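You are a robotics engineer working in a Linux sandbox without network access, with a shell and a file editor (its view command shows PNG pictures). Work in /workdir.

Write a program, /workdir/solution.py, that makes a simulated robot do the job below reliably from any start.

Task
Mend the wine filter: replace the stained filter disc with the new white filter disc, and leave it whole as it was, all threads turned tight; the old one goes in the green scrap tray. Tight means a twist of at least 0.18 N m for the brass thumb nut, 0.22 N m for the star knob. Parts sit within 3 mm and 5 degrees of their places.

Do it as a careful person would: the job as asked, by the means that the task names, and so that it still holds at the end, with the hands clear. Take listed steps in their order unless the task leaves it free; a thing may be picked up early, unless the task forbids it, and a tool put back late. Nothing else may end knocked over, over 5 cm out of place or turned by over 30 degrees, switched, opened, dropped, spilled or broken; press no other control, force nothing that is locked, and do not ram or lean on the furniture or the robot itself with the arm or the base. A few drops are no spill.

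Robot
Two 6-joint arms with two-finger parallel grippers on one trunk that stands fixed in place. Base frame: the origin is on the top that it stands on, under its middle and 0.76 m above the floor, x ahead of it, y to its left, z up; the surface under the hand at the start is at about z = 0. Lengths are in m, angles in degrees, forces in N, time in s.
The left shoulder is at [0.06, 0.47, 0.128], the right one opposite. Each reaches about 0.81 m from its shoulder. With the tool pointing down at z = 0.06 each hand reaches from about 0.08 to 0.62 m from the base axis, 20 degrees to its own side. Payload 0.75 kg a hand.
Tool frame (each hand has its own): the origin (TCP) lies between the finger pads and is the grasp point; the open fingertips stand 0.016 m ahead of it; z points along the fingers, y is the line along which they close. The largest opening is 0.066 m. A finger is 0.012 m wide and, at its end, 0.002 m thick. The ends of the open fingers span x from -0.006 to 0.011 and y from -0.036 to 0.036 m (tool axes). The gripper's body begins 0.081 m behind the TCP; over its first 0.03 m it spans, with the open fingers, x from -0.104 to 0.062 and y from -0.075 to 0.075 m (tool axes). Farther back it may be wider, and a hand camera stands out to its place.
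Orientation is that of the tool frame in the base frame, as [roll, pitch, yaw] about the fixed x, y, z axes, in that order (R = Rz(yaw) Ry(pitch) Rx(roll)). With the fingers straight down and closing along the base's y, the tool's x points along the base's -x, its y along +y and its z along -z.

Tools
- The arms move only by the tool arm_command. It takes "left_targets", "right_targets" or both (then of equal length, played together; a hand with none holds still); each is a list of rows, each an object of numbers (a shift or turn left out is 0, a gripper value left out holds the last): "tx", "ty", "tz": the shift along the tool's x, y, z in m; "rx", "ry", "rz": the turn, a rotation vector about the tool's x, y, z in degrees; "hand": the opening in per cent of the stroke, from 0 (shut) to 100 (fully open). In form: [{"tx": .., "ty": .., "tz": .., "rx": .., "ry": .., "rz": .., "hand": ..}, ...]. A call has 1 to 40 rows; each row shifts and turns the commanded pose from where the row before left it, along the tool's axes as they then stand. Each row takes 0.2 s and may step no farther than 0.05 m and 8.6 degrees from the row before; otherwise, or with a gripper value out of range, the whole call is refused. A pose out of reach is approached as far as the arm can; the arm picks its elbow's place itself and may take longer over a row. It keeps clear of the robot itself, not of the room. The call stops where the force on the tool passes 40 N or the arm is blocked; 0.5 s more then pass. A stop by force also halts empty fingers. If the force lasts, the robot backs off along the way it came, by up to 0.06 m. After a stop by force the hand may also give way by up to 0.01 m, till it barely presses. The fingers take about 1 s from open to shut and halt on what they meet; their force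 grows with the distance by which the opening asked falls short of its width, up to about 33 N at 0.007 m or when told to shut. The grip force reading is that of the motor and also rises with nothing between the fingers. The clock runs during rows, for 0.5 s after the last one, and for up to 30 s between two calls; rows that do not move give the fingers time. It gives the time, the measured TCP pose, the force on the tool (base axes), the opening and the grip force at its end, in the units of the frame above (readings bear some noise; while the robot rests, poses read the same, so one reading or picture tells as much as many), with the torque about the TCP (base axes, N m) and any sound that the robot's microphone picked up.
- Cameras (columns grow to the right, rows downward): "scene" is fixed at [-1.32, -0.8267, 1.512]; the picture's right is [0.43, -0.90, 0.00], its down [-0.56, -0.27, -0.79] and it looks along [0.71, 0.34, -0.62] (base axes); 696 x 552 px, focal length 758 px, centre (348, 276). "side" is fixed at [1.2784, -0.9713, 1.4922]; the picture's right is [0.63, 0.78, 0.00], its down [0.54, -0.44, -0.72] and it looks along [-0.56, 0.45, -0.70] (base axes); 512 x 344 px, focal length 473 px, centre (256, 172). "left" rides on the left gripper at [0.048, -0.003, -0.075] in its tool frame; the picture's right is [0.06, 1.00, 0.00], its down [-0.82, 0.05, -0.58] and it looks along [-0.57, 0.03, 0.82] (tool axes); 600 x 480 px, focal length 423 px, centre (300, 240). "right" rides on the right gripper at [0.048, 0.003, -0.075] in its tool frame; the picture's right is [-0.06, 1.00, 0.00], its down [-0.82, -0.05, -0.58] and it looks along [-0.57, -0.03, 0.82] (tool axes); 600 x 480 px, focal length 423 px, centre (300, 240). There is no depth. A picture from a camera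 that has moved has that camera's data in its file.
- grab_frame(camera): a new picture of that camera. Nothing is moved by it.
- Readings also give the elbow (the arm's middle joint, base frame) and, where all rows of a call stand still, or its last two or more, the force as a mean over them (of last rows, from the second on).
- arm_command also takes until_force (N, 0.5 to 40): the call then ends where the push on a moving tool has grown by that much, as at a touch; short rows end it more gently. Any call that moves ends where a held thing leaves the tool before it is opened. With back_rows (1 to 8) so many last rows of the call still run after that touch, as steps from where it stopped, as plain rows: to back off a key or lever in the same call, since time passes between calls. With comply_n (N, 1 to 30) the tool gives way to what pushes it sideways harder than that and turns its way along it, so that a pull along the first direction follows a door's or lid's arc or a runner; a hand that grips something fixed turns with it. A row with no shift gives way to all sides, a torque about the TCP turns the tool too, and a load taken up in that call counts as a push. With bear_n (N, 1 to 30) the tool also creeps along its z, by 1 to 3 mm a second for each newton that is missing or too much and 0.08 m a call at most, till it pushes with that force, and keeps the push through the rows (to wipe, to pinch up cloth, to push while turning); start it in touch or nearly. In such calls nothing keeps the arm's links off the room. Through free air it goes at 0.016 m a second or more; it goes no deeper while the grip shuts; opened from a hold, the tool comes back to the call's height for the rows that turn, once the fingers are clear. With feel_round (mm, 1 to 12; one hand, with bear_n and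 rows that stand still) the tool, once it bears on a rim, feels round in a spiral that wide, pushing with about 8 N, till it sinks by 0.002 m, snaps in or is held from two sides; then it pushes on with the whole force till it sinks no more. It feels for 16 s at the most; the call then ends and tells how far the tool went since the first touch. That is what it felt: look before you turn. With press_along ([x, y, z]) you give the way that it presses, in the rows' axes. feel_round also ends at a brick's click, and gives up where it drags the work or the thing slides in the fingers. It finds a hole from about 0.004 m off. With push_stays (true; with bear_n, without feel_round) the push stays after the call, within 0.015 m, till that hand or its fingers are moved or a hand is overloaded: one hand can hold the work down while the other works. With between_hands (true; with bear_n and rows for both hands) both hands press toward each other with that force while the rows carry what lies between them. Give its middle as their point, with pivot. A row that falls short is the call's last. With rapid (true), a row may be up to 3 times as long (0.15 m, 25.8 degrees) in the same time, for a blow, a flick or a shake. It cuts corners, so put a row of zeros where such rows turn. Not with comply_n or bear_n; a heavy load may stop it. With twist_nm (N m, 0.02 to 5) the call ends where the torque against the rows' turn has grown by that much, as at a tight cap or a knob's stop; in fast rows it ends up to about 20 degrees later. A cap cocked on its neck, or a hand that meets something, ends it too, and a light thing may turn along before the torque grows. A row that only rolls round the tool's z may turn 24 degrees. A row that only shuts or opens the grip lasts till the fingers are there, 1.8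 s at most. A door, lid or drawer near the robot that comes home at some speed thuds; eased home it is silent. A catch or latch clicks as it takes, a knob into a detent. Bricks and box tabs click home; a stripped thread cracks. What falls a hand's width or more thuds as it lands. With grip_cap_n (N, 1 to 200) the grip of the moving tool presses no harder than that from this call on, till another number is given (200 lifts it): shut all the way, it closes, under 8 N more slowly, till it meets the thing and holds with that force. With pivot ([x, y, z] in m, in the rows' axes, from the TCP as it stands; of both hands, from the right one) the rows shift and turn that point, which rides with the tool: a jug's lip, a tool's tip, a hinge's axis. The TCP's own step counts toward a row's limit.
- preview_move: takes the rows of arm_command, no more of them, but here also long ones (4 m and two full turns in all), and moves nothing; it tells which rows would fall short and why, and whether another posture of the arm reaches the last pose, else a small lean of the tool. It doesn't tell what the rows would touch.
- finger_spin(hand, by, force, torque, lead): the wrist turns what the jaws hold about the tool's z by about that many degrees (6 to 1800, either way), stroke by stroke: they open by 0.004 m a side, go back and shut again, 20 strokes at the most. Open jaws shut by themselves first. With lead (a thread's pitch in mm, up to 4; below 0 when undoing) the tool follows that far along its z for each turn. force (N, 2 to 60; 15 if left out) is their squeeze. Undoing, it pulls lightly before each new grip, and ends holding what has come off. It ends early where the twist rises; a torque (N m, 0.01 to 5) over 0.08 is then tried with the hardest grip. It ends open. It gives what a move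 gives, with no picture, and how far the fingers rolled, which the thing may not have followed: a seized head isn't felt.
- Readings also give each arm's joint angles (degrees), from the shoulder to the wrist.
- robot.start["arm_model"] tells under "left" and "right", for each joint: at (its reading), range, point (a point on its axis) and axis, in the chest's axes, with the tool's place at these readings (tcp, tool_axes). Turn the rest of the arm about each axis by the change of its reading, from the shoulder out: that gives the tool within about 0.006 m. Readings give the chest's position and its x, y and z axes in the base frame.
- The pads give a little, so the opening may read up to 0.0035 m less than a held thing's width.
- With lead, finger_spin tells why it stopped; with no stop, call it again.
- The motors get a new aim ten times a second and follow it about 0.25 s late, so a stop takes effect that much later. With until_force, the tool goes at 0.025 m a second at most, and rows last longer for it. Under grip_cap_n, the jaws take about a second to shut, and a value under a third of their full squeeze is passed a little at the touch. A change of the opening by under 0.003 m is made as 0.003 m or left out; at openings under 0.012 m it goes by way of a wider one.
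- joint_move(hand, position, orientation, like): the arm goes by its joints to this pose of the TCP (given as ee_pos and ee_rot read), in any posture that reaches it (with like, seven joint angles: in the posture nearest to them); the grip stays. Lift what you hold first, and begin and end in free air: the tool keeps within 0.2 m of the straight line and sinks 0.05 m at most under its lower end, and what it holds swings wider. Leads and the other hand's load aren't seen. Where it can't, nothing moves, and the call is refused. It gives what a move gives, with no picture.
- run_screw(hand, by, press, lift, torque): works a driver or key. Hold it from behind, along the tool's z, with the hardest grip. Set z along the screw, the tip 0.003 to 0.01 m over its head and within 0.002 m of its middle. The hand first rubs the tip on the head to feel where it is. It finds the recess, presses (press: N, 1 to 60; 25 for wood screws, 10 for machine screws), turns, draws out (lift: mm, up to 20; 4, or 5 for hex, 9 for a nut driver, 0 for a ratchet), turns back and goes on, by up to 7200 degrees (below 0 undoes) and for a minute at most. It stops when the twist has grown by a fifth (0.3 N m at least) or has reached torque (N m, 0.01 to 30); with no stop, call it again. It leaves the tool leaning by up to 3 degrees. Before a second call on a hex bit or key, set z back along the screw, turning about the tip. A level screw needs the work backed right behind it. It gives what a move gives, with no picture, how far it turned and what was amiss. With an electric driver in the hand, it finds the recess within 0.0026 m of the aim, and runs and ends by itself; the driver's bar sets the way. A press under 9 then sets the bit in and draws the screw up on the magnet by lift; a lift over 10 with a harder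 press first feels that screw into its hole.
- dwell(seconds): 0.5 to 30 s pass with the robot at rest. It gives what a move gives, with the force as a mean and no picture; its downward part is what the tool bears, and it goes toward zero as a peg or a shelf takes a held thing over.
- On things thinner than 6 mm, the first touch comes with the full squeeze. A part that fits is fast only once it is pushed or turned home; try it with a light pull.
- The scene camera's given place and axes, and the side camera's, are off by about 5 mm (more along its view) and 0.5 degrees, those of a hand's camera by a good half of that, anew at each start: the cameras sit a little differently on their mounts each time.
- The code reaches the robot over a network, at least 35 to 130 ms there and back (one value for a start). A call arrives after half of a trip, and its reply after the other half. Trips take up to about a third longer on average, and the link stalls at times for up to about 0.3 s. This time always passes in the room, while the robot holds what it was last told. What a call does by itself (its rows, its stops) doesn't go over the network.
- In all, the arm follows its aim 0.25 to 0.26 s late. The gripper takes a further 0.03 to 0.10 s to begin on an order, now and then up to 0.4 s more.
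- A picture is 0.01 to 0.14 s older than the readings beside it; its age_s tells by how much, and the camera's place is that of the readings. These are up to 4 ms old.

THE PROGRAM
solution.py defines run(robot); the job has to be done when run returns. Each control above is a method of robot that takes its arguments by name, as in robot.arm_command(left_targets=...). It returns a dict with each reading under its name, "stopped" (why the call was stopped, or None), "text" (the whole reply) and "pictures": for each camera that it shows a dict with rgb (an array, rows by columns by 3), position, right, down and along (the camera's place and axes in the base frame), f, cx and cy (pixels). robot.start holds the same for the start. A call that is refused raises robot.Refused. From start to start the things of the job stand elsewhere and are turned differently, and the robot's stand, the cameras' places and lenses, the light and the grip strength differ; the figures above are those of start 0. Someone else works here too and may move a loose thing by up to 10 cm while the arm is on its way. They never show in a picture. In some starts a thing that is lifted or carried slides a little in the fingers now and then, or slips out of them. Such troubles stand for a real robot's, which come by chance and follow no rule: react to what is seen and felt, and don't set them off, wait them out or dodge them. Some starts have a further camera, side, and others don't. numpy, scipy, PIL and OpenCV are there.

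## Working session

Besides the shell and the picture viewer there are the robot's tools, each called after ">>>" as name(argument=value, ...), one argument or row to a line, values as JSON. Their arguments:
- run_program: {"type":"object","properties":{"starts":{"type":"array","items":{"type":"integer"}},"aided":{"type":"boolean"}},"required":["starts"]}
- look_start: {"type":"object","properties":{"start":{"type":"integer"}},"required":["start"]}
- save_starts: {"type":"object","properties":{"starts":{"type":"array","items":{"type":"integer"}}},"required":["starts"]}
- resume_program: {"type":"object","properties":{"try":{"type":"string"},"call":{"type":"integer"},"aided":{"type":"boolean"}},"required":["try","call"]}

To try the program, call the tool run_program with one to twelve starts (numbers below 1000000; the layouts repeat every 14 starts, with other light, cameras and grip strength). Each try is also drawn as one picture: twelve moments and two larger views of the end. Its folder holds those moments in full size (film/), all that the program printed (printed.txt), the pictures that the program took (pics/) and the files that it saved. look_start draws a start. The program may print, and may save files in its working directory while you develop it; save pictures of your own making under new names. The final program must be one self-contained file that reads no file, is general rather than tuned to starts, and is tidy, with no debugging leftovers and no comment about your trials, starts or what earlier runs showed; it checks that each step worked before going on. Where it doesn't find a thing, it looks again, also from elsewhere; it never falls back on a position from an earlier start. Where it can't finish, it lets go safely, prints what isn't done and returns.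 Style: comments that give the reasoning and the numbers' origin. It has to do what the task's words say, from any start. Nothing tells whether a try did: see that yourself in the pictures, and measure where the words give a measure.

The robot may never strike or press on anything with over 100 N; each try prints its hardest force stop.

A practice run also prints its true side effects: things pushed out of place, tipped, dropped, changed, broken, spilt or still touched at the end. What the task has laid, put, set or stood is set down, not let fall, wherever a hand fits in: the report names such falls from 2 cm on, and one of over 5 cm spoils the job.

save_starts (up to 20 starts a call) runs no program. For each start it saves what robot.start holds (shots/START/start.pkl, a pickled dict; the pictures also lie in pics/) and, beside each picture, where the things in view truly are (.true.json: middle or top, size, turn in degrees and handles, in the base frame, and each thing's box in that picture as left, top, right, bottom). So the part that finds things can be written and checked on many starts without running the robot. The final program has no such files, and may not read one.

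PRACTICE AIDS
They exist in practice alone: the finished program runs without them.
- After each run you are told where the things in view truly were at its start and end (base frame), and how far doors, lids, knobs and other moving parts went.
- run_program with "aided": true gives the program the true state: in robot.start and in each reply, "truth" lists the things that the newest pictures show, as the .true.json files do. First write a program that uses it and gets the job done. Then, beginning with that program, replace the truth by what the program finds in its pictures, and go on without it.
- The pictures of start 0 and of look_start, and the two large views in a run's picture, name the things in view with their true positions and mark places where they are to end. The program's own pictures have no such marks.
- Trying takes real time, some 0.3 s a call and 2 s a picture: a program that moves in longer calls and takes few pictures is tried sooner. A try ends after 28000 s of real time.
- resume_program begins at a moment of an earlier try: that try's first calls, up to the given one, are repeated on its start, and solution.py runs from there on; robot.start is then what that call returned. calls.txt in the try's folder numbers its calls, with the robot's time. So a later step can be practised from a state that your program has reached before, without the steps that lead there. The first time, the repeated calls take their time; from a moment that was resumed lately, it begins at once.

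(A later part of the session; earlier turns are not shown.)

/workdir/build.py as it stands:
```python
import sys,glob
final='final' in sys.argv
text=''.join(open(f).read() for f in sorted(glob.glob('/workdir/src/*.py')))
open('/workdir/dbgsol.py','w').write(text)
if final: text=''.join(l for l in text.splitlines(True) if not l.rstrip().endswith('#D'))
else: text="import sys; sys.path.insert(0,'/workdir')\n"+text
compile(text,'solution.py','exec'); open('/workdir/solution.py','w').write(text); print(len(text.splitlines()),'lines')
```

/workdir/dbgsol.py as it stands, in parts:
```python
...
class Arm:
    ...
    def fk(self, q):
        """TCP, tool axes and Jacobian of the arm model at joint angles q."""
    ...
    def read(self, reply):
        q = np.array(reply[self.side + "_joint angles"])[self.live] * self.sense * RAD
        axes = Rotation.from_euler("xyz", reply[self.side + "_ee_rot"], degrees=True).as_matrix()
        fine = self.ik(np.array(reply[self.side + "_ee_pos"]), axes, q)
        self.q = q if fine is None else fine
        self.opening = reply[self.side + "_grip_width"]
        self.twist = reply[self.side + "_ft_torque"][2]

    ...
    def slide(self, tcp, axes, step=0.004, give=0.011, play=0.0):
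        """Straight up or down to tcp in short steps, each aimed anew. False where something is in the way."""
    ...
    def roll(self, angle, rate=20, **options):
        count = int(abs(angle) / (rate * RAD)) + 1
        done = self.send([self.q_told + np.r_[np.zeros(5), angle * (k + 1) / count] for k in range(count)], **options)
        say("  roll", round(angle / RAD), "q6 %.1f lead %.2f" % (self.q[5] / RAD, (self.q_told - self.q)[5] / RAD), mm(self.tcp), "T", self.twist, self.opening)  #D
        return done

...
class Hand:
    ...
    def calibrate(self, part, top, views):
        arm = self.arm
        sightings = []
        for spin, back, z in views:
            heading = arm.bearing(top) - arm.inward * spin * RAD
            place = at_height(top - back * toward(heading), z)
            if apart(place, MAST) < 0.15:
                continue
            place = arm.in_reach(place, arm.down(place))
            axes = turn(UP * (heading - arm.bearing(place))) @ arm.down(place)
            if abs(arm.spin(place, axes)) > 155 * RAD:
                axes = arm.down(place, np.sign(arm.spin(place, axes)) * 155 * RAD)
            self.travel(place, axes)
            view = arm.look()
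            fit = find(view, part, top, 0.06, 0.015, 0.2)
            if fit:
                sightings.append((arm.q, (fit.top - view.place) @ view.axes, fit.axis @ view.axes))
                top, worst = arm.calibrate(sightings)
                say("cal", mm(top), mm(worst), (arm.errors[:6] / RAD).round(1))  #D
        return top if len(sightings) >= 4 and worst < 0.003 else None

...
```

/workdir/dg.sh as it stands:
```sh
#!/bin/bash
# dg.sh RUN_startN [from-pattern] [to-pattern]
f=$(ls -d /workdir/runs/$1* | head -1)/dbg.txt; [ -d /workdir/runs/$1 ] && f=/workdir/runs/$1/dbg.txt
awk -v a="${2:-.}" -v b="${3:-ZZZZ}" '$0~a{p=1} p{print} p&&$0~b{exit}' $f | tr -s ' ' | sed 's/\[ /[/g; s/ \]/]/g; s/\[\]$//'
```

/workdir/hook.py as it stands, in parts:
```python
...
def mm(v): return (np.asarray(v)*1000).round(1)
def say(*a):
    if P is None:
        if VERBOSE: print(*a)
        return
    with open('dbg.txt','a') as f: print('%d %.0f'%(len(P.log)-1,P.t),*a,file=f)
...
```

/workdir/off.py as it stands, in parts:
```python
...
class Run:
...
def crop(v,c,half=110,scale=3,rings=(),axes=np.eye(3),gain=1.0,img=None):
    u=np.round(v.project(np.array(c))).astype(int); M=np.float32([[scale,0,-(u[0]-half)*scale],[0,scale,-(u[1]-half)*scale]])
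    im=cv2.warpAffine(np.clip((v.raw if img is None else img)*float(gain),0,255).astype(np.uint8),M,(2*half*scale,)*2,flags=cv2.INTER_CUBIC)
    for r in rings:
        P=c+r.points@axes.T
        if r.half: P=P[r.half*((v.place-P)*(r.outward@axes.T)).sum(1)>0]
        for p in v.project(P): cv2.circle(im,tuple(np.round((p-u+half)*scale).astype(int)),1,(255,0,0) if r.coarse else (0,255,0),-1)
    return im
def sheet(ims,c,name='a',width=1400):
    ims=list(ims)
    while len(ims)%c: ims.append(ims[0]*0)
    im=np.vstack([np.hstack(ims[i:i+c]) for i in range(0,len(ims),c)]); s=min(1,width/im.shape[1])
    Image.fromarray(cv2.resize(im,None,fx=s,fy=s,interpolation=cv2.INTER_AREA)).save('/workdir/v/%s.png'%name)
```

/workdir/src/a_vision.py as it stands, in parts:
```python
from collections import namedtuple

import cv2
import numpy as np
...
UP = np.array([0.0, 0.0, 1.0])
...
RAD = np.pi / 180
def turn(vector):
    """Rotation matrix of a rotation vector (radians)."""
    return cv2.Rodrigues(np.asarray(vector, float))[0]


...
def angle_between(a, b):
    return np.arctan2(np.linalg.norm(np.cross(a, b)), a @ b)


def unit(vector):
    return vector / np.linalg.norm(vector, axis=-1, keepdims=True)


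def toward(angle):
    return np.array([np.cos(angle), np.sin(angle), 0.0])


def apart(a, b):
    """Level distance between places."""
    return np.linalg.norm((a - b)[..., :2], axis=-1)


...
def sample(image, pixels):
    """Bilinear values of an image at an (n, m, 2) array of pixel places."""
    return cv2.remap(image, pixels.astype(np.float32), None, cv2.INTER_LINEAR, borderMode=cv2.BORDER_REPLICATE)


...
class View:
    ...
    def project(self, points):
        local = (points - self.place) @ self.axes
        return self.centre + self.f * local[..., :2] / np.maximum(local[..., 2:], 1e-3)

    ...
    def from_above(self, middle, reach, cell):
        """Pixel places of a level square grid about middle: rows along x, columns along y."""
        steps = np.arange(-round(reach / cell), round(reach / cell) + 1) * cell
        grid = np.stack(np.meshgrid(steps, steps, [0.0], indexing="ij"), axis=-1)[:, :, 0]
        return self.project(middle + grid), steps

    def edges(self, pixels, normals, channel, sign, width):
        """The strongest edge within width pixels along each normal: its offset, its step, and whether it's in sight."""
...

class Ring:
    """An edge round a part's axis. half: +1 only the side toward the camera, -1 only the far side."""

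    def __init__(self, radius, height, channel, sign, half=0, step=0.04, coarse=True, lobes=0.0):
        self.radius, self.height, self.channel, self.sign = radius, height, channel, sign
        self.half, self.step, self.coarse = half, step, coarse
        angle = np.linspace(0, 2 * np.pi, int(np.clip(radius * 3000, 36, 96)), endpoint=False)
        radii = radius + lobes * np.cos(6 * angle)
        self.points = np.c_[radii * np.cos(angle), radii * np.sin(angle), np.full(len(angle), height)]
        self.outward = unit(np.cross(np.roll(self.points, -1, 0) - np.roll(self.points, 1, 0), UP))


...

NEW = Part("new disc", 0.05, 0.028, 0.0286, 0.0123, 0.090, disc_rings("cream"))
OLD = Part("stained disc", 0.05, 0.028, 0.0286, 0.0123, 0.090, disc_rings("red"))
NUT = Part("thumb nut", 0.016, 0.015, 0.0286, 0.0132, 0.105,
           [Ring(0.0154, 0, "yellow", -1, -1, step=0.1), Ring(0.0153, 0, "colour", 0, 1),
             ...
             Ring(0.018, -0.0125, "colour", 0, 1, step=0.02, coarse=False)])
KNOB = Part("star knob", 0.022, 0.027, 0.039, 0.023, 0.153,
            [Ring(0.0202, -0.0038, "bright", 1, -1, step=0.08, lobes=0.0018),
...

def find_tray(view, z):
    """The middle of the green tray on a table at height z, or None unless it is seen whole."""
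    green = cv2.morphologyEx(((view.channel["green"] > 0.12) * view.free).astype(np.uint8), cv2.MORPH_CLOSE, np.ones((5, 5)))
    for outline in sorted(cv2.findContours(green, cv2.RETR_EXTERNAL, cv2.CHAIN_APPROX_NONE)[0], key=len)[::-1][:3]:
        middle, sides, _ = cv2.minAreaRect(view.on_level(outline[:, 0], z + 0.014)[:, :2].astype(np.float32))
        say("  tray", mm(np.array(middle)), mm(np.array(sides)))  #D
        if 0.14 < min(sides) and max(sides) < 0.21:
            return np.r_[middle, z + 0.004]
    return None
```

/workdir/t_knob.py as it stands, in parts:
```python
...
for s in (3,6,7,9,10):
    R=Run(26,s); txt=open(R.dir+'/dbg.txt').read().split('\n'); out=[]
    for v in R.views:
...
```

View /workdir/v/a.png

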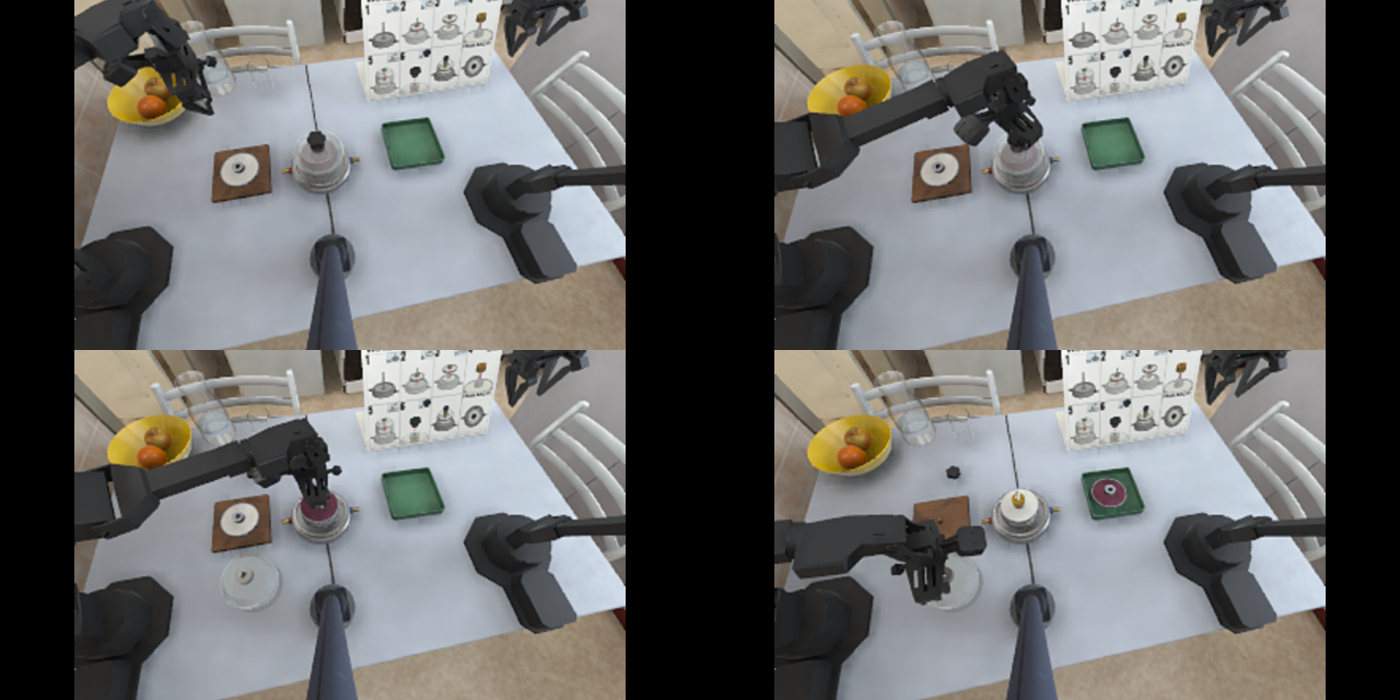

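```bash
cd /workdir && cp -r src old/src_033 && cp dbgsol.py old/dbgsol_033.py
python3 - <<'E'
import re
s=open('src/a_vision.py').read()
a=s.index('class Ring:'); b=s.index('def find_tray')
new='''def gaps(points, solids):
    """How far each point is from the nearest of some upright cylinders (x, y, radius, bottom, top); below 0 inside."""
    solids, points = np.array(solids), points[..., None, :]
    beyond_ends = np.maximum(solids[:, 3] - points[..., 2], points[..., 2] - solids[:, 4])
    return np.maximum(np.hypot(points[..., 0] - solids[:, 0], points[..., 1] - solids[:, 1]) - solids[:, 2], beyond_ends).min(axis=-1)


class Ring:
    """An edge round a part's axis. half: +1 only the side toward the camera, -1 only the far side."""

    def __init__(self, radius, height, channel, sign, half=0, step=0.04, coarse=True, lobes=0.0):
        self.radius, self.height, self.channel, self.sign = radius, height, channel, sign
        self.half, self.step, self.coarse = half, step, coarse
        angle = np.linspace(0, 2 * np.pi, int(np.clip(radius * 3000, 36, 96)), endpoint=False)
        self.radial = np.c_[np.cos(angle), np.sin(angle), 0 * angle]
        self.points = (radius + lobes * np.cos(6 * angle))[:, None] * self.radial + UP * height
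        self.outward = unit(np.cross(np.roll(self.points, -1, 0) - np.roll(self.points, 1, 0), UP))

    def shown(self, eye):
        return self.half * ((eye - self.points) * self.outward).sum(1) >= 0


class Rim(Ring):
    """A ring seen from any side: the part's own solids tell what shows of it. outline: only where it bounds the part."""
    RAY = np.array([0.002, 0.005, 0.009, 0.015, 0.024, 0.036])[:, None, None]

    def __init__(self, solids, *ring, outline=False, **options):
        super().__init__(*ring, **options)
        self.solids, self.ray = solids, np.r_[self.RAY, -self.RAY] if outline else self.RAY

    def shown(self, eye):
        points = self.radius * self.radial + UP * self.height
        return gaps(points + self.ray * unit(eye - points), self.solids).min(axis=0) > -0.0004


class Part:
    def __init__(self, name, solids, width, depth, seat, rings, rims, grasp, phases=(0,), pitch=0.0, thread=0.0, tight=0.0):
        self.name, self.solids, self.seat = name, solids, seat
        self.radius, self.height = max(solid[2] for solid in solids), -min(solid[3] for solid in solids)
        self.width, self.depth, self.grasp = width, depth, grasp
        self.rings, self.rims, self.phases = rings, rims, phases
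        self.pitch, self.thread, self.tight = pitch, thread, tight
        around = np.array([toward(angle) for angle in np.arange(0, 360, 20) * RAD])
        self.hull = np.concatenate([radius * around + UP * end for _, _, radius, *ends in solids for end in ends])


def disc(name, channel):
    solids = [(0, 0, 0.015, -0.028, 0), (0, 0, 0.05, -0.0255, -0.0162)]
    rings = [Ring(0.0472, -0.0166, channel, -1, -1), Ring(0.0475, -0.0157, channel, -1, 1),
             Ring(0.0151, 0, channel, 1, -1), Ring(0.015, -0.0133, channel, 1, 1),
             Ring(0.05, -0.0157, "colour", 0, -1, coarse=False), Ring(0.015, 0, "colour", 0, 1, coarse=False)]
    rims = [Rim(solids, 0.0474, -0.016, channel, -1), Rim(solids, 0.0474, -0.0256, channel, -1),
            Rim(solids, 0.015, 0, "colour", 0), Rim(solids, 0.015, -0.0133, channel, 1), Rim(solids[1:], 0.015, -0.0256, channel, 1)]
    return Part(name, solids, 0.0286, 0.0123, 0.090, rings, rims, -0.006)


def nut():
    solids = [(0, 0, 0.0154, -0.015, 0)]
    rings = [Ring(0.0154, 0, "yellow", -1, -1, step=0.1), Ring(0.0153, 0, "colour", 0, 1),
             Ring(0.0154, -0.0148, "yellow", -1, 1, step=0.1, coarse=False)]
    rims = [rim for end in (0, -0.015) for rim in (Rim(solids, 0.0154, end, "yellow", -1, step=0.1, outline=True),
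                                                   Rim(solids, 0.0062, end, "colour", 0, coarse=False))]
    return Part("thumb nut", solids, 0.0286, 0.0132, 0.105, rings, rims, -0.0075, pitch=0.00175, thread=0.0105, tight=0.18)


def dome():
    solids = [(0, 0, 0.018, -0.0125, 0), (0, 0, 0.045, -0.03, -0.0125), (0, 0, 0.063, -0.096, -0.03)]
    rings = [Ring(0.018, 0, "colour", 0, step=0.02), Ring(0.0067, 0, "colour", 0, step=0.02),
             Ring(0.018, -0.0125, "colour", 0, 1, step=0.02, coarse=False)]
    rims = [Rim(solids[:1], radius, end, "colour", 0, step=0.02) for radius in (0.018, 0.0067) for end in (0, -0.0125)]
    return Part("dome", solids, 0.0351, 0.0117, 0.126, rings, rims, -0.006)


def knob():
    solids = [(0, 0, 0.02, -0.0135, -0.0038), (0, 0, 0.012, -0.027, 0)]
    rings = [Ring(0.0202, -0.0038, "bright", 1, -1, step=0.08, lobes=0.0018),
             Ring(0.0199, -0.0135, "bright", 1, 1, step=0.05, lobes=0.0019)]
    rims = [Rim(solids, radius, height, "bright", 1, step=0.08, lobes=lobes, outline=True)
            for radius, height, lobes in ((0.0202, -0.0038, 0.0018), (0.02, -0.0135, 0.0019), (0.012, -0.027, 0))]
    return Part("star knob", solids, 0.039, 0.023, 0.153, rings, rims, -0.009, phases=(0, 15, 30, 45),
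                pitch=0.00125, thread=0.0075, tight=0.22)


NEW, OLD, NUT, DOME, KNOB = disc("new disc", "cream"), disc("stained disc", "red"), nut(), dome(), knob()

Fit = namedtuple("Fit", "top axes share")


def best_first(fits):
    return sorted(fits, key=lambda fit: -fit.share)


def search(view, rings, middle, reach, cell, count=4, blur=1.5):
    """The likeliest places of an upright part's top on the level of middle."""
    total = 0
    for ring in (ring for ring in rings if ring.coarse):
        pad = int(ring.radius / cell) + 3
        pixels, steps = view.from_above(middle + UP * ring.height, (round(reach / cell) + pad) * cell, cell)
        plane = np.atleast_3d(cv2.GaussianBlur(sample(view.channel[ring.channel], pixels), (0, 0), blur))
        free = cv2.erode(sample(view.free, pixels), np.ones((5, 5)))
        slope = np.array(np.gradient(plane, axis=(0, 1))) * blur * 2.5
        size = np.sqrt((slope ** 2).sum(axis=0).mean(axis=2))
        slope *= (free / np.maximum(size, 2 * ring.step))[..., None]
        angles = np.linspace(0, 2 * np.pi, 240, endpoint=False)
        out = np.c_[np.cos(angles), np.sin(angles)]
        if ring.half:
            out = out[ring.half * out @ (view.place - middle)[:2] > 0]
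        if ring.sign:
            fields, weights = slope, ring.sign * out
        else:
            fields = [slope[0] ** 2 - slope[1] ** 2, 2 * slope[0] * slope[1]]
            weights = np.c_[out[:, 0] ** 2 - out[:, 1] ** 2, 2 * out[:, 0] * out[:, 1]]
        for field, weight in zip(fields, weights.T):
            kernel = np.zeros((2 * pad + 1, 2 * pad + 1), np.float32)
            np.add.at(kernel, tuple(np.round(pad + out * ring.radius / cell).astype(int).T), weight / len(out))
            total = total + cv2.matchTemplate(field.mean(axis=2).astype(np.float32), kernel, cv2.TM_CCORR)
    peaks = np.argwhere((total == cv2.dilate(total, np.ones((11, 11)))) & (total > max(0.5 * total.max(), 0.1)))
    peaks = sorted(peaks, key=lambda peak: -total[tuple(peak)])[:count]
    return [middle + np.r_[steps[peak + pad], 0] for peak in peaks]


def refine(views, rings, top, axes, give, lean, widths=(8, 5, 3, 2, 2)):
    """Fit the rings to the edges near them. The part may lie give (m) off in height and lean (rad) off its axis."""
    first_top, first_axes = top, axes
    prior = 1 / np.array([0.02, 0.02, give, lean, lean, 0.3]) ** 2
    for width in widths:
        found, expected, in_sight = [], 0, 0
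        for view, ring in product(views, rings):
            shown = ring.shown((view.place - top) @ axes)
            if not shown.any() or width > 3 and not ring.coarse:
                continue
            points, outward = top + ring.points[shown] @ axes.T, ring.outward[shown] @ axes.T
            pixels = view.project(points)
            moves = np.stack([view.project(points + 1e-5 * way) - pixels for way in np.eye(3)], axis=2) / 1e-5
            tangents = np.einsum("npk,nk->np", moves, np.cross(axes[:, 2], outward))
            normals = unit(np.c_[tangents[:, 1], -tangents[:, 0]])
            normals *= np.sign(np.einsum("np,npk,nk->n", normals, moves, outward))[:, None]
            slopes = np.einsum("np,npk->nk", normals, moves)
            offset, step, free = view.edges(pixels, normals, ring.channel, ring.sign, width)
            use = free & (step > ring.step)
            expected, in_sight = expected + len(points), in_sight + free.sum()
            found.append(np.c_[ring.points[shown], slopes, (slopes * points).sum(1) + offset][use])
        if sum(map(len, found)) < 12:
            return Fit(top, axes, 0.0)
        points, slopes, wanted = np.split(np.concatenate(found), (3, 6), axis=1)

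        def misses():
            return (slopes * (top + points @ axes.T)).sum(1) - wanted[:, 0]

        for _ in range(4):
            miss, jacobian = misses(), np.c_[slopes, np.cross(points @ axes.T, slopes)]
            weight = 0.25 / (1 + (miss / max(0.5, width / 4)) ** 2)
            drift = np.r_[0, 0, top[2] - first_top[2], np.cross(first_axes[:, 2], axes[:, 2])[:2], 0]
            x = -np.linalg.solve(jacobian.T @ (jacobian * weight[:, None]) + np.diag(prior),
                                 jacobian.T @ (weight * miss) + prior * drift)
            top, axes = top + x[:3], turn(x[3:]) @ axes
    return Fit(top, axes, (np.abs(misses()) < 1.0).sum() / max(in_sight, expected / 2))


def find(view, part, guess, reach, give=0.003, lean=0.002):
    """The upright part's fit within reach of guess, or None."""
    best = Fit(guess, np.eye(3), 0.0)
    for rise in (0, -1.7 * give, 1.7 * give):
        for top in search(view, part.rings, guess + UP * rise, reach, 0.001 if reach < 0.04 else 0.002):
            for phase in part.phases:
                fit = refine([view], part.rings, top, turn(UP * phase * RAD), give, lean,
                             (14, 10, 6, 3, 2, 2) if lean > 0.01 else (8, 5, 3, 2, 2))
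                best = best_first([best, fit])[0]
        if best.share > 0.7:
            break
    say("  find", part.name, mm(best.top), "d", mm(best.top - guess), "share %.2f" % best.share, (best.axes[:2, 2] / RAD).round(1))  #D
    return best if best.share > 0.5 else None


'''
s=s[:a]+new+s[b:]
s=s.replace("from collections import namedtuple\n","from collections import namedtuple\nfrom itertools import product\n")
open('src/a_vision.py','w').write(s)
j=open('src/c_job.py').read().replace('fit.axis','fit.axes[:, 2]'); open('src/c_job.py','w').write(j)
E
python3 build.py; cat > t_reg.py <<'E'
# regression of upright find: old vs new implementation
import sys,time; sys.path.insert(0,'old')
from off import *
import dbgsol_033 as O
import re
for start in (3,6):
    R=Run(26,start); txt=open(R.dir+'/dbg.txt').read().split('\n'); d=[];t0=t1=0
    for v in R.views[::2]:
        ls=[l for l in txt if l.startswith('%d '%v[2]) and ' find ' in l]
        if not ls or not v[0].startswith(('seize','hover')): continue
        m=re.search(r'find (.*?) \[(.*?)\]',ls[0]); top=np.array(m[2].split(),float)/1000+[.002,-.001,0]
        k={'new disc':'NEW','stained disc':'OLD','thumb nut':'NUT','dome':'DOME','star knob':'KNOB'}[m[1]]; V=R.view(v[2])
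        t=time.time(); a=O.find(V,getattr(O,k),top,0.012); t0+=time.time()-t; t=time.time(); b=find(V,globals()[k],top,0.012); t1+=time.time()-t
        if a and b: d.append(np.r_[mm(a.top-b.top),a.share-b.share])
        else: print(v[0],a,b)
    print(len(d),np.abs(d).max(0),t0,t1)
E
python3 t_reg.py
```

```text
994 lines
24 [0.1    0.1    0.2    0.0317] 0.5072948932647705 0.3569774627685547
23 [0.     0.2    0.6    0.0339] 0.48070430755615234 0.33267736434936523
```

```bash
cd /workdir && python3 - <<'E'
s=open('src/a_vision.py').read()
new='''def lying_ways():
    """Axes for a part that lies anyhow, some 30 degrees apart."""
    for tilt in np.arange(0, 181, 30) * RAD:
        for heading in np.linspace(0, 2 * np.pi, max(1, round(12 * np.sin(tilt))), endpoint=False):
            yield turn(toward(heading) * tilt)


def find_lying(view, part, guess, reach, count):
    """Fits of the part, however it lies, with its middle near guess. Blurred rings pick out blobs of its size."""
    size, middle = part.rings[0].radius, np.mean([rim.height for rim in part.rims])
    fits = []
    for top in search(view, part.rings, guess - UP * part.rings[0].height, reach, size / 8, count):
        blob = top + UP * part.rings[0].height
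        width = int(0.4 * size * view.f / np.linalg.norm(blob - view.place)) + 2
        rough = [refine([view], part.rims, blob - axes[:, 2] * middle, axes, 0.02, 0.4, (width, width // 2 + 2, 4))
                 for axes in lying_ways()]
        fits += [refine([view], part.rims, fit.top, fit.axes @ turn(UP * phase * RAD), 0.02, 0.4, (6, 4, 3, 2))
                 for fit in best_first(rough)[:4] for phase in part.phases]
    return best_first(fits)


def agree(views, part, fit):
    """The fit that suits all the views; its share is the mean of what each view makes of it."""
    fit = refine(views, part.rims, fit.top, fit.axes, 0.03, 0.5, (14, 10, 6, 4, 3))
    return fit._replace(share=np.mean([refine([view], part.rims, fit.top, fit.axes, 0.001, 0.02, (3, 2)).share for view in views]))


def find_tray('''
s=s.replace('def find_tray(',new)
open('src/a_vision.py','w').write(s)
E
python3 build.py; cat > t_ly.py <<'E'
from off import *
import time
C=[(27,None,KNOB,[0.027,0.113,0.02],90),(28,None,KNOB,[0.245,-0.007,0.147],0),(29,None,KNOB,[0.099,0.17,0.014],180),(30,None,KNOB,[0.266,0.027,0.127],0),
(32,(28,31,34),NUT,[0.26,0.024,0.053],169),(32,(54,57,60),NEW,[0.233,0.034,0.079],62),(32,(82,86,90),DOME,[0.12,0.215,0.048],180),(32,(117,121,125),KNOB,[0.47,0.22,0.014],180),
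(33,(28,32,36),NUT,[0.27,0.016,0.053],11),(33,(57,60),DOME,[0.203,0.045,0.116],49),(33,(81,85,89),NEW,[0.365,0.125,0.014],180),(33,(148,151,154),KNOB,[0.339,0.04,0.014],180)]
def over(v,part,f,half=70):
    im=crop(v,f.top-f.axes[:,2]*0.012,half,2); u=np.round(v.project(f.top-f.axes[:,2]*0.012))
    for r in part.rims:
        for p in v.project(f.top+r.points[r.shown((v.place-f.top)@f.axes)]@f.axes.T): cv2.circle(im,tuple(np.round((p-u+half)*2).astype(int)),1,(255,0,0),-1)
    return cv2.resize(im,(232,232),interpolation=cv2.INTER_AREA)
def desc(part,f,c): return 'd%s t%.0f s%.2f'%(mm(f.top-f.axes[:,2]*part.height/2-c).round().astype(int),angle_between(f.axes[:,2],UP)/RAD,f.share)
if __name__=='__main__':
  ims=[]
  for run,ns,part,c,t in C:
    R=Run(run,3); ns=ns or [v[2] for v in R.views if 'shot' in v[0]]; V=[R.view(n) for n in ns]; c=np.array(c)-[.006,.004,0]; t0=time.time()
    fits=[find_lying(v,part,c+[.015,-.01,.02+(0.03 if part is DOME and t<90 else -0.04 if part is DOME else 0)],0.06,3) for v in V]
    A=best_first([agree(V,part,f) for F in fits for f in F[:3]])
    print(run,part.name,t,'| ',desc(part,A[0],c),'|',' ; '.join(desc(part,F[0],c) if F else '-' for F in fits),'%.1fs'%(time.time()-t0))
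    ims+=[over(V[k%len(V)],part,A[0],130 if part is NEW else 70) for k in (0,1)]
  sheet(ims,6)
E
python3 t_ly.py
```

```text
1021 lines
27 star knob 90 |  d[0 3 4] t83 s0.71 | d[0 3 4] t83 s0.71 0.6s
28 star knob 0 |  d[0 0 1] t1 s0.70 | d[0 2 3] t3 s0.69 ; d[ 4  2 -1] t38 s0.63 ; d[1 1 3] t2 s0.68 1.5s
29 star knob 180 |  d[0 0 1] t179 s0.68 | d[0 0 1] t179 s0.68 ; d[-1  0  2] t179 s0.73 ; d[ 0 -1  0] t178 s0.73 ; d[ 0 -1 -4] t154 s0.79 1.2s
30 star knob 0 |  d[0 1 1] t0 s0.80 | d[-1  2  2] t1 s0.81 ; d[-1  0 11] t177 s0.78 ; d[ 0  1 10] t177 s0.78 1.3s
32 thumb nut 169 |  d[0 0 1] t169 s0.74 | d[0 1 2] t15 s0.88 ; d[0 1 0] t171 s0.81 ; d[-1  1  4] t151 s0.82 0.7s
32 new disc 62 |  d[ 1 -7 -3] t124 s0.41 | d[-2 -4  4] t175 s0.45 ; d[ -8 -13  11] t65 s0.38 ; d[1 0 0] t127 s0.43 1.5s
32 dome 180 |  d[0 0 5] t179 s0.80 | d[-6 10 -9] t153 s0.69 ; d[-12  -2  -8] t152 s0.64 ; d[ 7  9 -9] t153 s0.73 0.8s
32 star knob 180 |  d[0 0 0] t180 s0.70 | d[-1  0  0] t179 s0.70 ; d[-1 -1  1] t180 s0.76 ; d[ 0 -1 -1] t69 s0.52 0.9s
33 thumb nut 11 |  d[0 0 0] t169 s0.74 | d[ 1  0 -1] t168 s0.90 ; d[1 0 0] t172 s0.80 ; d[-2 -3 -3] t29 s0.80 0.7s
33 dome 49 |  d[-38  50  55] t131 s0.87 | d[1 1 7] t52 s0.89 ; d[23 -3 94] t113 s0.54 1.3s
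33 new disc 180 |  d[ 0  0 12] t0 s0.76 | d[ 0  0 12] t1 s0.76 ; d[ 0  0 12] t1 s0.77 ; d[ 0  0 -2] t180 s0.74 1.0s
33 star knob 180 |  d[ 0 -1  1] t175 s0.57 | d[ 0  0 -2] t154 s0.79 ; d[ 3  0 -4] t61 s0.73 ; d[-54 -28   4] t51 s0.44 1.3s
```

```bash
cd /workdir && cat > t_v.py <<'E'
from t_ly import *
ims=[]
R=Run(32,3); V=[R.view(n) for n in (54,57,60)]; c=np.array([0.233,0.034,0.079])-[.006,.004,0]
best=None
for h in range(0,360,20):
    ax=turn(toward(h*RAD)*62*RAD); f=agree(V,NEW,Fit(c+ax[:,2]*.014,ax,0))
    if best is None or f.share>best.share: best=f
print(desc(NEW,best,c))
def big(v,part,f,half):
    im=crop(v,f.top-f.axes[:,2]*0.016,half,3); u=np.round(v.project(f.top-f.axes[:,2]*0.016))
    for r in part.rims:
        for p in v.project(f.top+r.points[r.shown((v.place-f.top)@f.axes)]@f.axes.T): cv2.circle(im,tuple(np.round((p-u+half)*3).astype(int)),2,(255,0,0),-1)
    return cv2.resize(im,(466,466),interpolation=cv2.INTER_AREA)
ims+=[big(v,NEW,best,125) for v in V]
R=Run(33,3); V=[R.view(n) for n in (81,85,89)]; c=np.array([0.365,0.125,0.014])-[.006,.004,0]; ax=turn([np.pi,0,0])
f=agree(V,NEW,Fit(c+ax[:,2]*.014,ax,0)); print(desc(NEW,f,c)); ims+=[big(V[0],NEW,f,125)]
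R=Run(33,3); V=[R.view(n) for n in (57,60)]; c=np.array([0.203,0.045,0.116])-[.006,.004,0]
f=agree(V,DOME,find_lying(V[0],DOME,c+[0,0,.03],.06,3)[0]); print(desc(DOME,f,c))
DOME.rims.append(Rim(DOME.solids[:1],.063,-.096,'colour',0)); ims+=[big(v,DOME,f,190) for v in V]
sheet(ims,3)
E
python3 t_v.py
```

```text
d[ 0 -1  1] t63 s0.87
d[ 0  0 -2] t180 s0.73
d[-38  50  55] t131 s0.86
```

View /workdir/v/a.png

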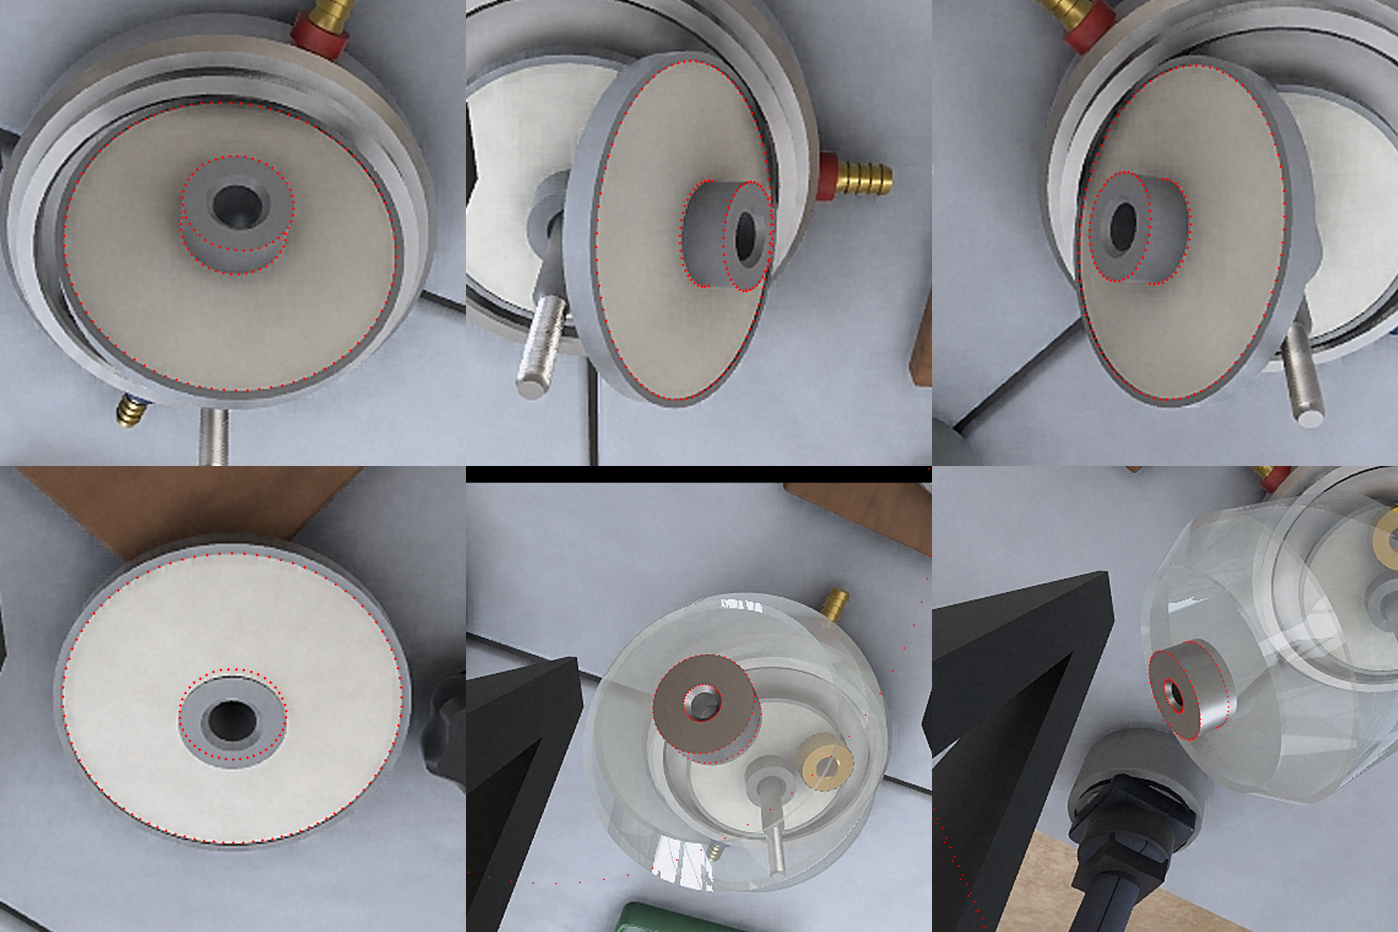

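```bash
cd /workdir && grep -h SEATED runs/026*/dbg.txt | tr -s ' ' | cut -d' ' -f3- | tr '\n' ';' ; echo; grep -h "down at" runs/026*/dbg.txt | tr -s ' ' | cut -d' ' -f5- | tr '\n' ';' | cut -c1-900; echo; grep -h "fitted" runs/026*/dbg.txt | tr -s ' ' | cut -d' ' -f4- | tr '\n' ';'; echo; python3 - <<'E'
from off import *
a=Run(26,3).arms['left']; print((a.limits/RAD).round()); print((a.q/RAD).round())
import time; t=time.time()
for _ in range(200): a.fk(a.q)
print((time.time()-t)/200)
E
./dg.sh 026_start3 "FIT star" | grep -v nudge | head -40 | cut -c1-150
```

```text
SEATED new disc [-0.4 -0.5 -0.5];SEATED thumb nut [ 0. -0.1 -2.9];SEATED dome [ 0.4 -0.7 -0.7];SEATED new disc [ 0.2 -0. -0.6];SEATED thumb nut [-0.3 0.8 0.4];SEATED dome [ 0.5 0.9 -0.1];SEATED star knob [-0.1 0.3 -0.1];SEATED new disc [-0.4 -0.3 -1. ];SEATED new disc [ 0.9 -0.8 -0.6];SEATED thumb nut [-0.1 0.5 -0.7];SEATED dome [0.6 0. 0.2];SEATED star knob [-0. 0.4 0.6];SEATED new disc [-0.7 -0.3 -0.8];SEATED thumb nut [ 0.1 0.7 -1. ];SEATED dome [ 0.2 0. -0.6];SEATED star knob [-0.3 0.5 0.2];SEATED new disc [-0.6 0.5 -0.7];SEATED thumb nut [-0.2 -0. -0.7];SEATED dome [ 0.5 -0. -0.4];SEATED star knob [0.1 0.3 0.1];SEATED new disc [ 0.2 -0.8 -0.3];SEATED thumb nut [ 0.1 0.5 -0.7];SEATED dome [-0.4 -0.2 -0.2];SEATED star knob [-0.1 -0.2 0.3];
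[ 0.1 -1. 0.1];[ 0.7 -0.3 -0. ];[-0.5 0.3 -1.1];[ 0.5 2.1 -0.1];[ 0.8 -0.9 1. ];[ 0.4 -0.4 -0.4];[ 0.5 -1. 0.7];[-0.1 -0.8 0.6];[ 0.4 -0.1 -0.2];[-0.1 -1.2 -0.3];[1. 1.3 1.6];[ 0. -4.7 1.5];[-0.9 -0.1 -1.4];[ 0.6 -0.8 -1.3];[ 1.3 -1.1 1.2];[-0.1 0.3 -1. ];[ 0.3 -0.7 -0.1];[1.3 1.4 0.8];[ 0.8 -1.5 0.7];[-0.1 -1.1 0.5];[ 2.2 -1.9 -1.4];[1.6 1.6 2. ];[ 0.3 -0.5 0.1];[ 0.9 -0.8 -0.5];[-0. -0.4 0.4];[ 0.6 -0.8 -3.3];[ 0.2 -0.6 -0.7];[ 1. -0.1 0.3];[ 0.2 0.1 -0.2];[0.9 2.1 1.6];[ 2. -0.9 1.2];[ 0.1 -1.9 -0.2];[ 1.4 -0.7 0.1];[0.8 1.5 1.1];[ 0.6 -0.5 0.3];[-0.2 -1.1 1.2];[-0.1 -0.9 -2. ];[-0.3 -1. 0. ];[-0.9 -0.5 0.4];[-1.2 -1.8 -1. ];[0.7 1.2 0.9];

new disc [ 0.2 -0.4 -0.9];thumb nut [ 0.1 -0.3 0.2];dome [ 0.6 -0.7 -0.7];star knob [ 0.2 0.4 -1.4];new disc [ 0.1 -0. -0.6];thumb nut [-0. -0.4 -0.3];dome [ 1. -0.1 -0.3];star knob [-0.2 -0.1 0.5];new disc [-0.2 -0.5 -1.1];new disc [ 0.7 -0.6 -0.5];thumb nut [ 0.1 -1. 0.6];dome [ 0.8 -0.3 -0.1];star knob [-0.2 0.8 0.1];new disc [-0.3 -0.3 -1. ];thumb nut [ 0. -0.1 -0.7];dome [ 0.2 -0.4 -0.6];star knob [-0.1 0.2 -0.2];new disc [-0.1 -0.5 -0.6];thumb nut [-0.3 -1.5 1.2];dome [ 0.5 0. -0.2];star knob [-0.2 -0.1 -0.1];new disc [ 0.4 -0.8 -0.5];thumb nut [-0.2 -0.8 0.3];dome [ 0.1 -0.4 0.2];star knob [0.4 0.6 3.4];
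[[-175.  175.]
 [-104.   70.]
 [   2.  178.]
 [-175.  175.]
 [-105.  126.]
 [-175.  175.]]
[ 61.  29.  33.   0. 119.  61.]
0.00010730385780334473
638 821 FIT star knob
639 825 l move [239. -11. 170.7] miss [-2.7 -0.4 0.4] [-0.3 -0.3 -0.3]
640 825 # in_hand star knob knob (242, -8, 164) t0 y38.0
640 825 find star knob [236.3 -11.6 178.9] d [-0. -0.5 0.4] share 0.46 [-0.2 0.4]
646 831 blocked at [238.9 -10.5 154.]
647 831 # in_hand star knob knob (245, -7, 147) t0 y39.0
647 831 find star knob [239.1 -10.8 160.7] d [0.2 -0.6 -0.6] share 0.46 [1.1 -2.2]
647 831 fitted star knob [-0.2 0.8 0.1]
649 840 roll -323 q6 -164.4 lead 0.05 [239.2 -10.7 151.9] T 0.12 0.0384
651 842 blocked at [239.2 -10.6 152.2]
654 848 roll 329 q6 164.7 lead 0.77 [238.8 -10.4 152.1] T -0.11 0.066
656 849 # seize star knob knob (245, -7, 146) t0 y76.0
656 849 find star knob [239. -11. 161.] d [-0. 0. 0.9] share 0.67 [-0. 0.]
666 859 ready [0.3 0.2 -1.5]
667 860 grip 0.0384 [239.1 -10.6 154.5]
669 867 roll -330 q6 -164.7 lead 0.18 [239. -10.6 153.3] T 0.16 0.0384
672 873 roll 330 q6 165.2 lead 0.53 [239.2 -10. 152.2] T -0.08 0.066
674 874 # seize star knob knob (245, -7, 145) t0 y107.0
674 874 find star knob [239.1 -10.8 159.2] d [0.1 0.2 -0.7] share 0.68 [-0. 0.]
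683 883 ready [0.1 0.1 -0.2]
684 884 grip 0.0384 [239. -9.4 152.4]
686 892 roll -330 q6 -164.6 lead -0.05 [238.5 -9.5 150.7] T 0.16 0.0384
689 899 roll 329 q6 164.8 lead 0.56 [237.9 -8.5 152.4] T -0.07 0.066
691 900 # seize star knob knob (245, -7, 144) t0 y138.0
691 900 find star knob [239.1 -11. 158.8] d [-0. -0.2 0.7] share 0.66 [-0. 0.]
695 904 ready [0.3 -0.5 -0.9]
696 905 grip 0.0384 [239.1 -11. 152.7]
698 915 roll -330 q6 -164.4 lead -0.23 [239.4 -10.8 151.2] T 0.13 0.0384
701 921 roll 329 q6 164.7 lead 0.71 [239.4 -10.8 150.8] T -0.13 0.066
703 922 # seize star knob knob (245, -7, 142) t0 y168.0
703 922 find star knob [239.1 -10.8 156.7] d [0. 0.2 -0.9] share 0.63 [-0. 0.]
705 924 ready [0.1 0.5 -0.9]
706 926 grip 0.0385 [238.8 -11. 149.5]
708 934 roll -330 q6 -164.5 lead -0.32 [239.4 -10.7 147.3] T 0.14 0.0385
711 940 roll 329 q6 164.9 lead 0.75 [239.1 -9.8 145.7] T -0.09 0.066
713 941 # seize star knob knob (245, -7, 141) t0 y-161.0
713 941 find star knob [238.9 -11. 156.4] d [-0.2 -0.2 0.8] share 0.73 [-0. 0.]
715 943 ready [0.5 -0.2 0.1]
716 944 grip 0.0385 [239.1 -11.6 148.9]
718 952 roll -330 q6 -164.5 lead -0.20 [239.4 -11.5 147.3] T 0.11 0.0385
```

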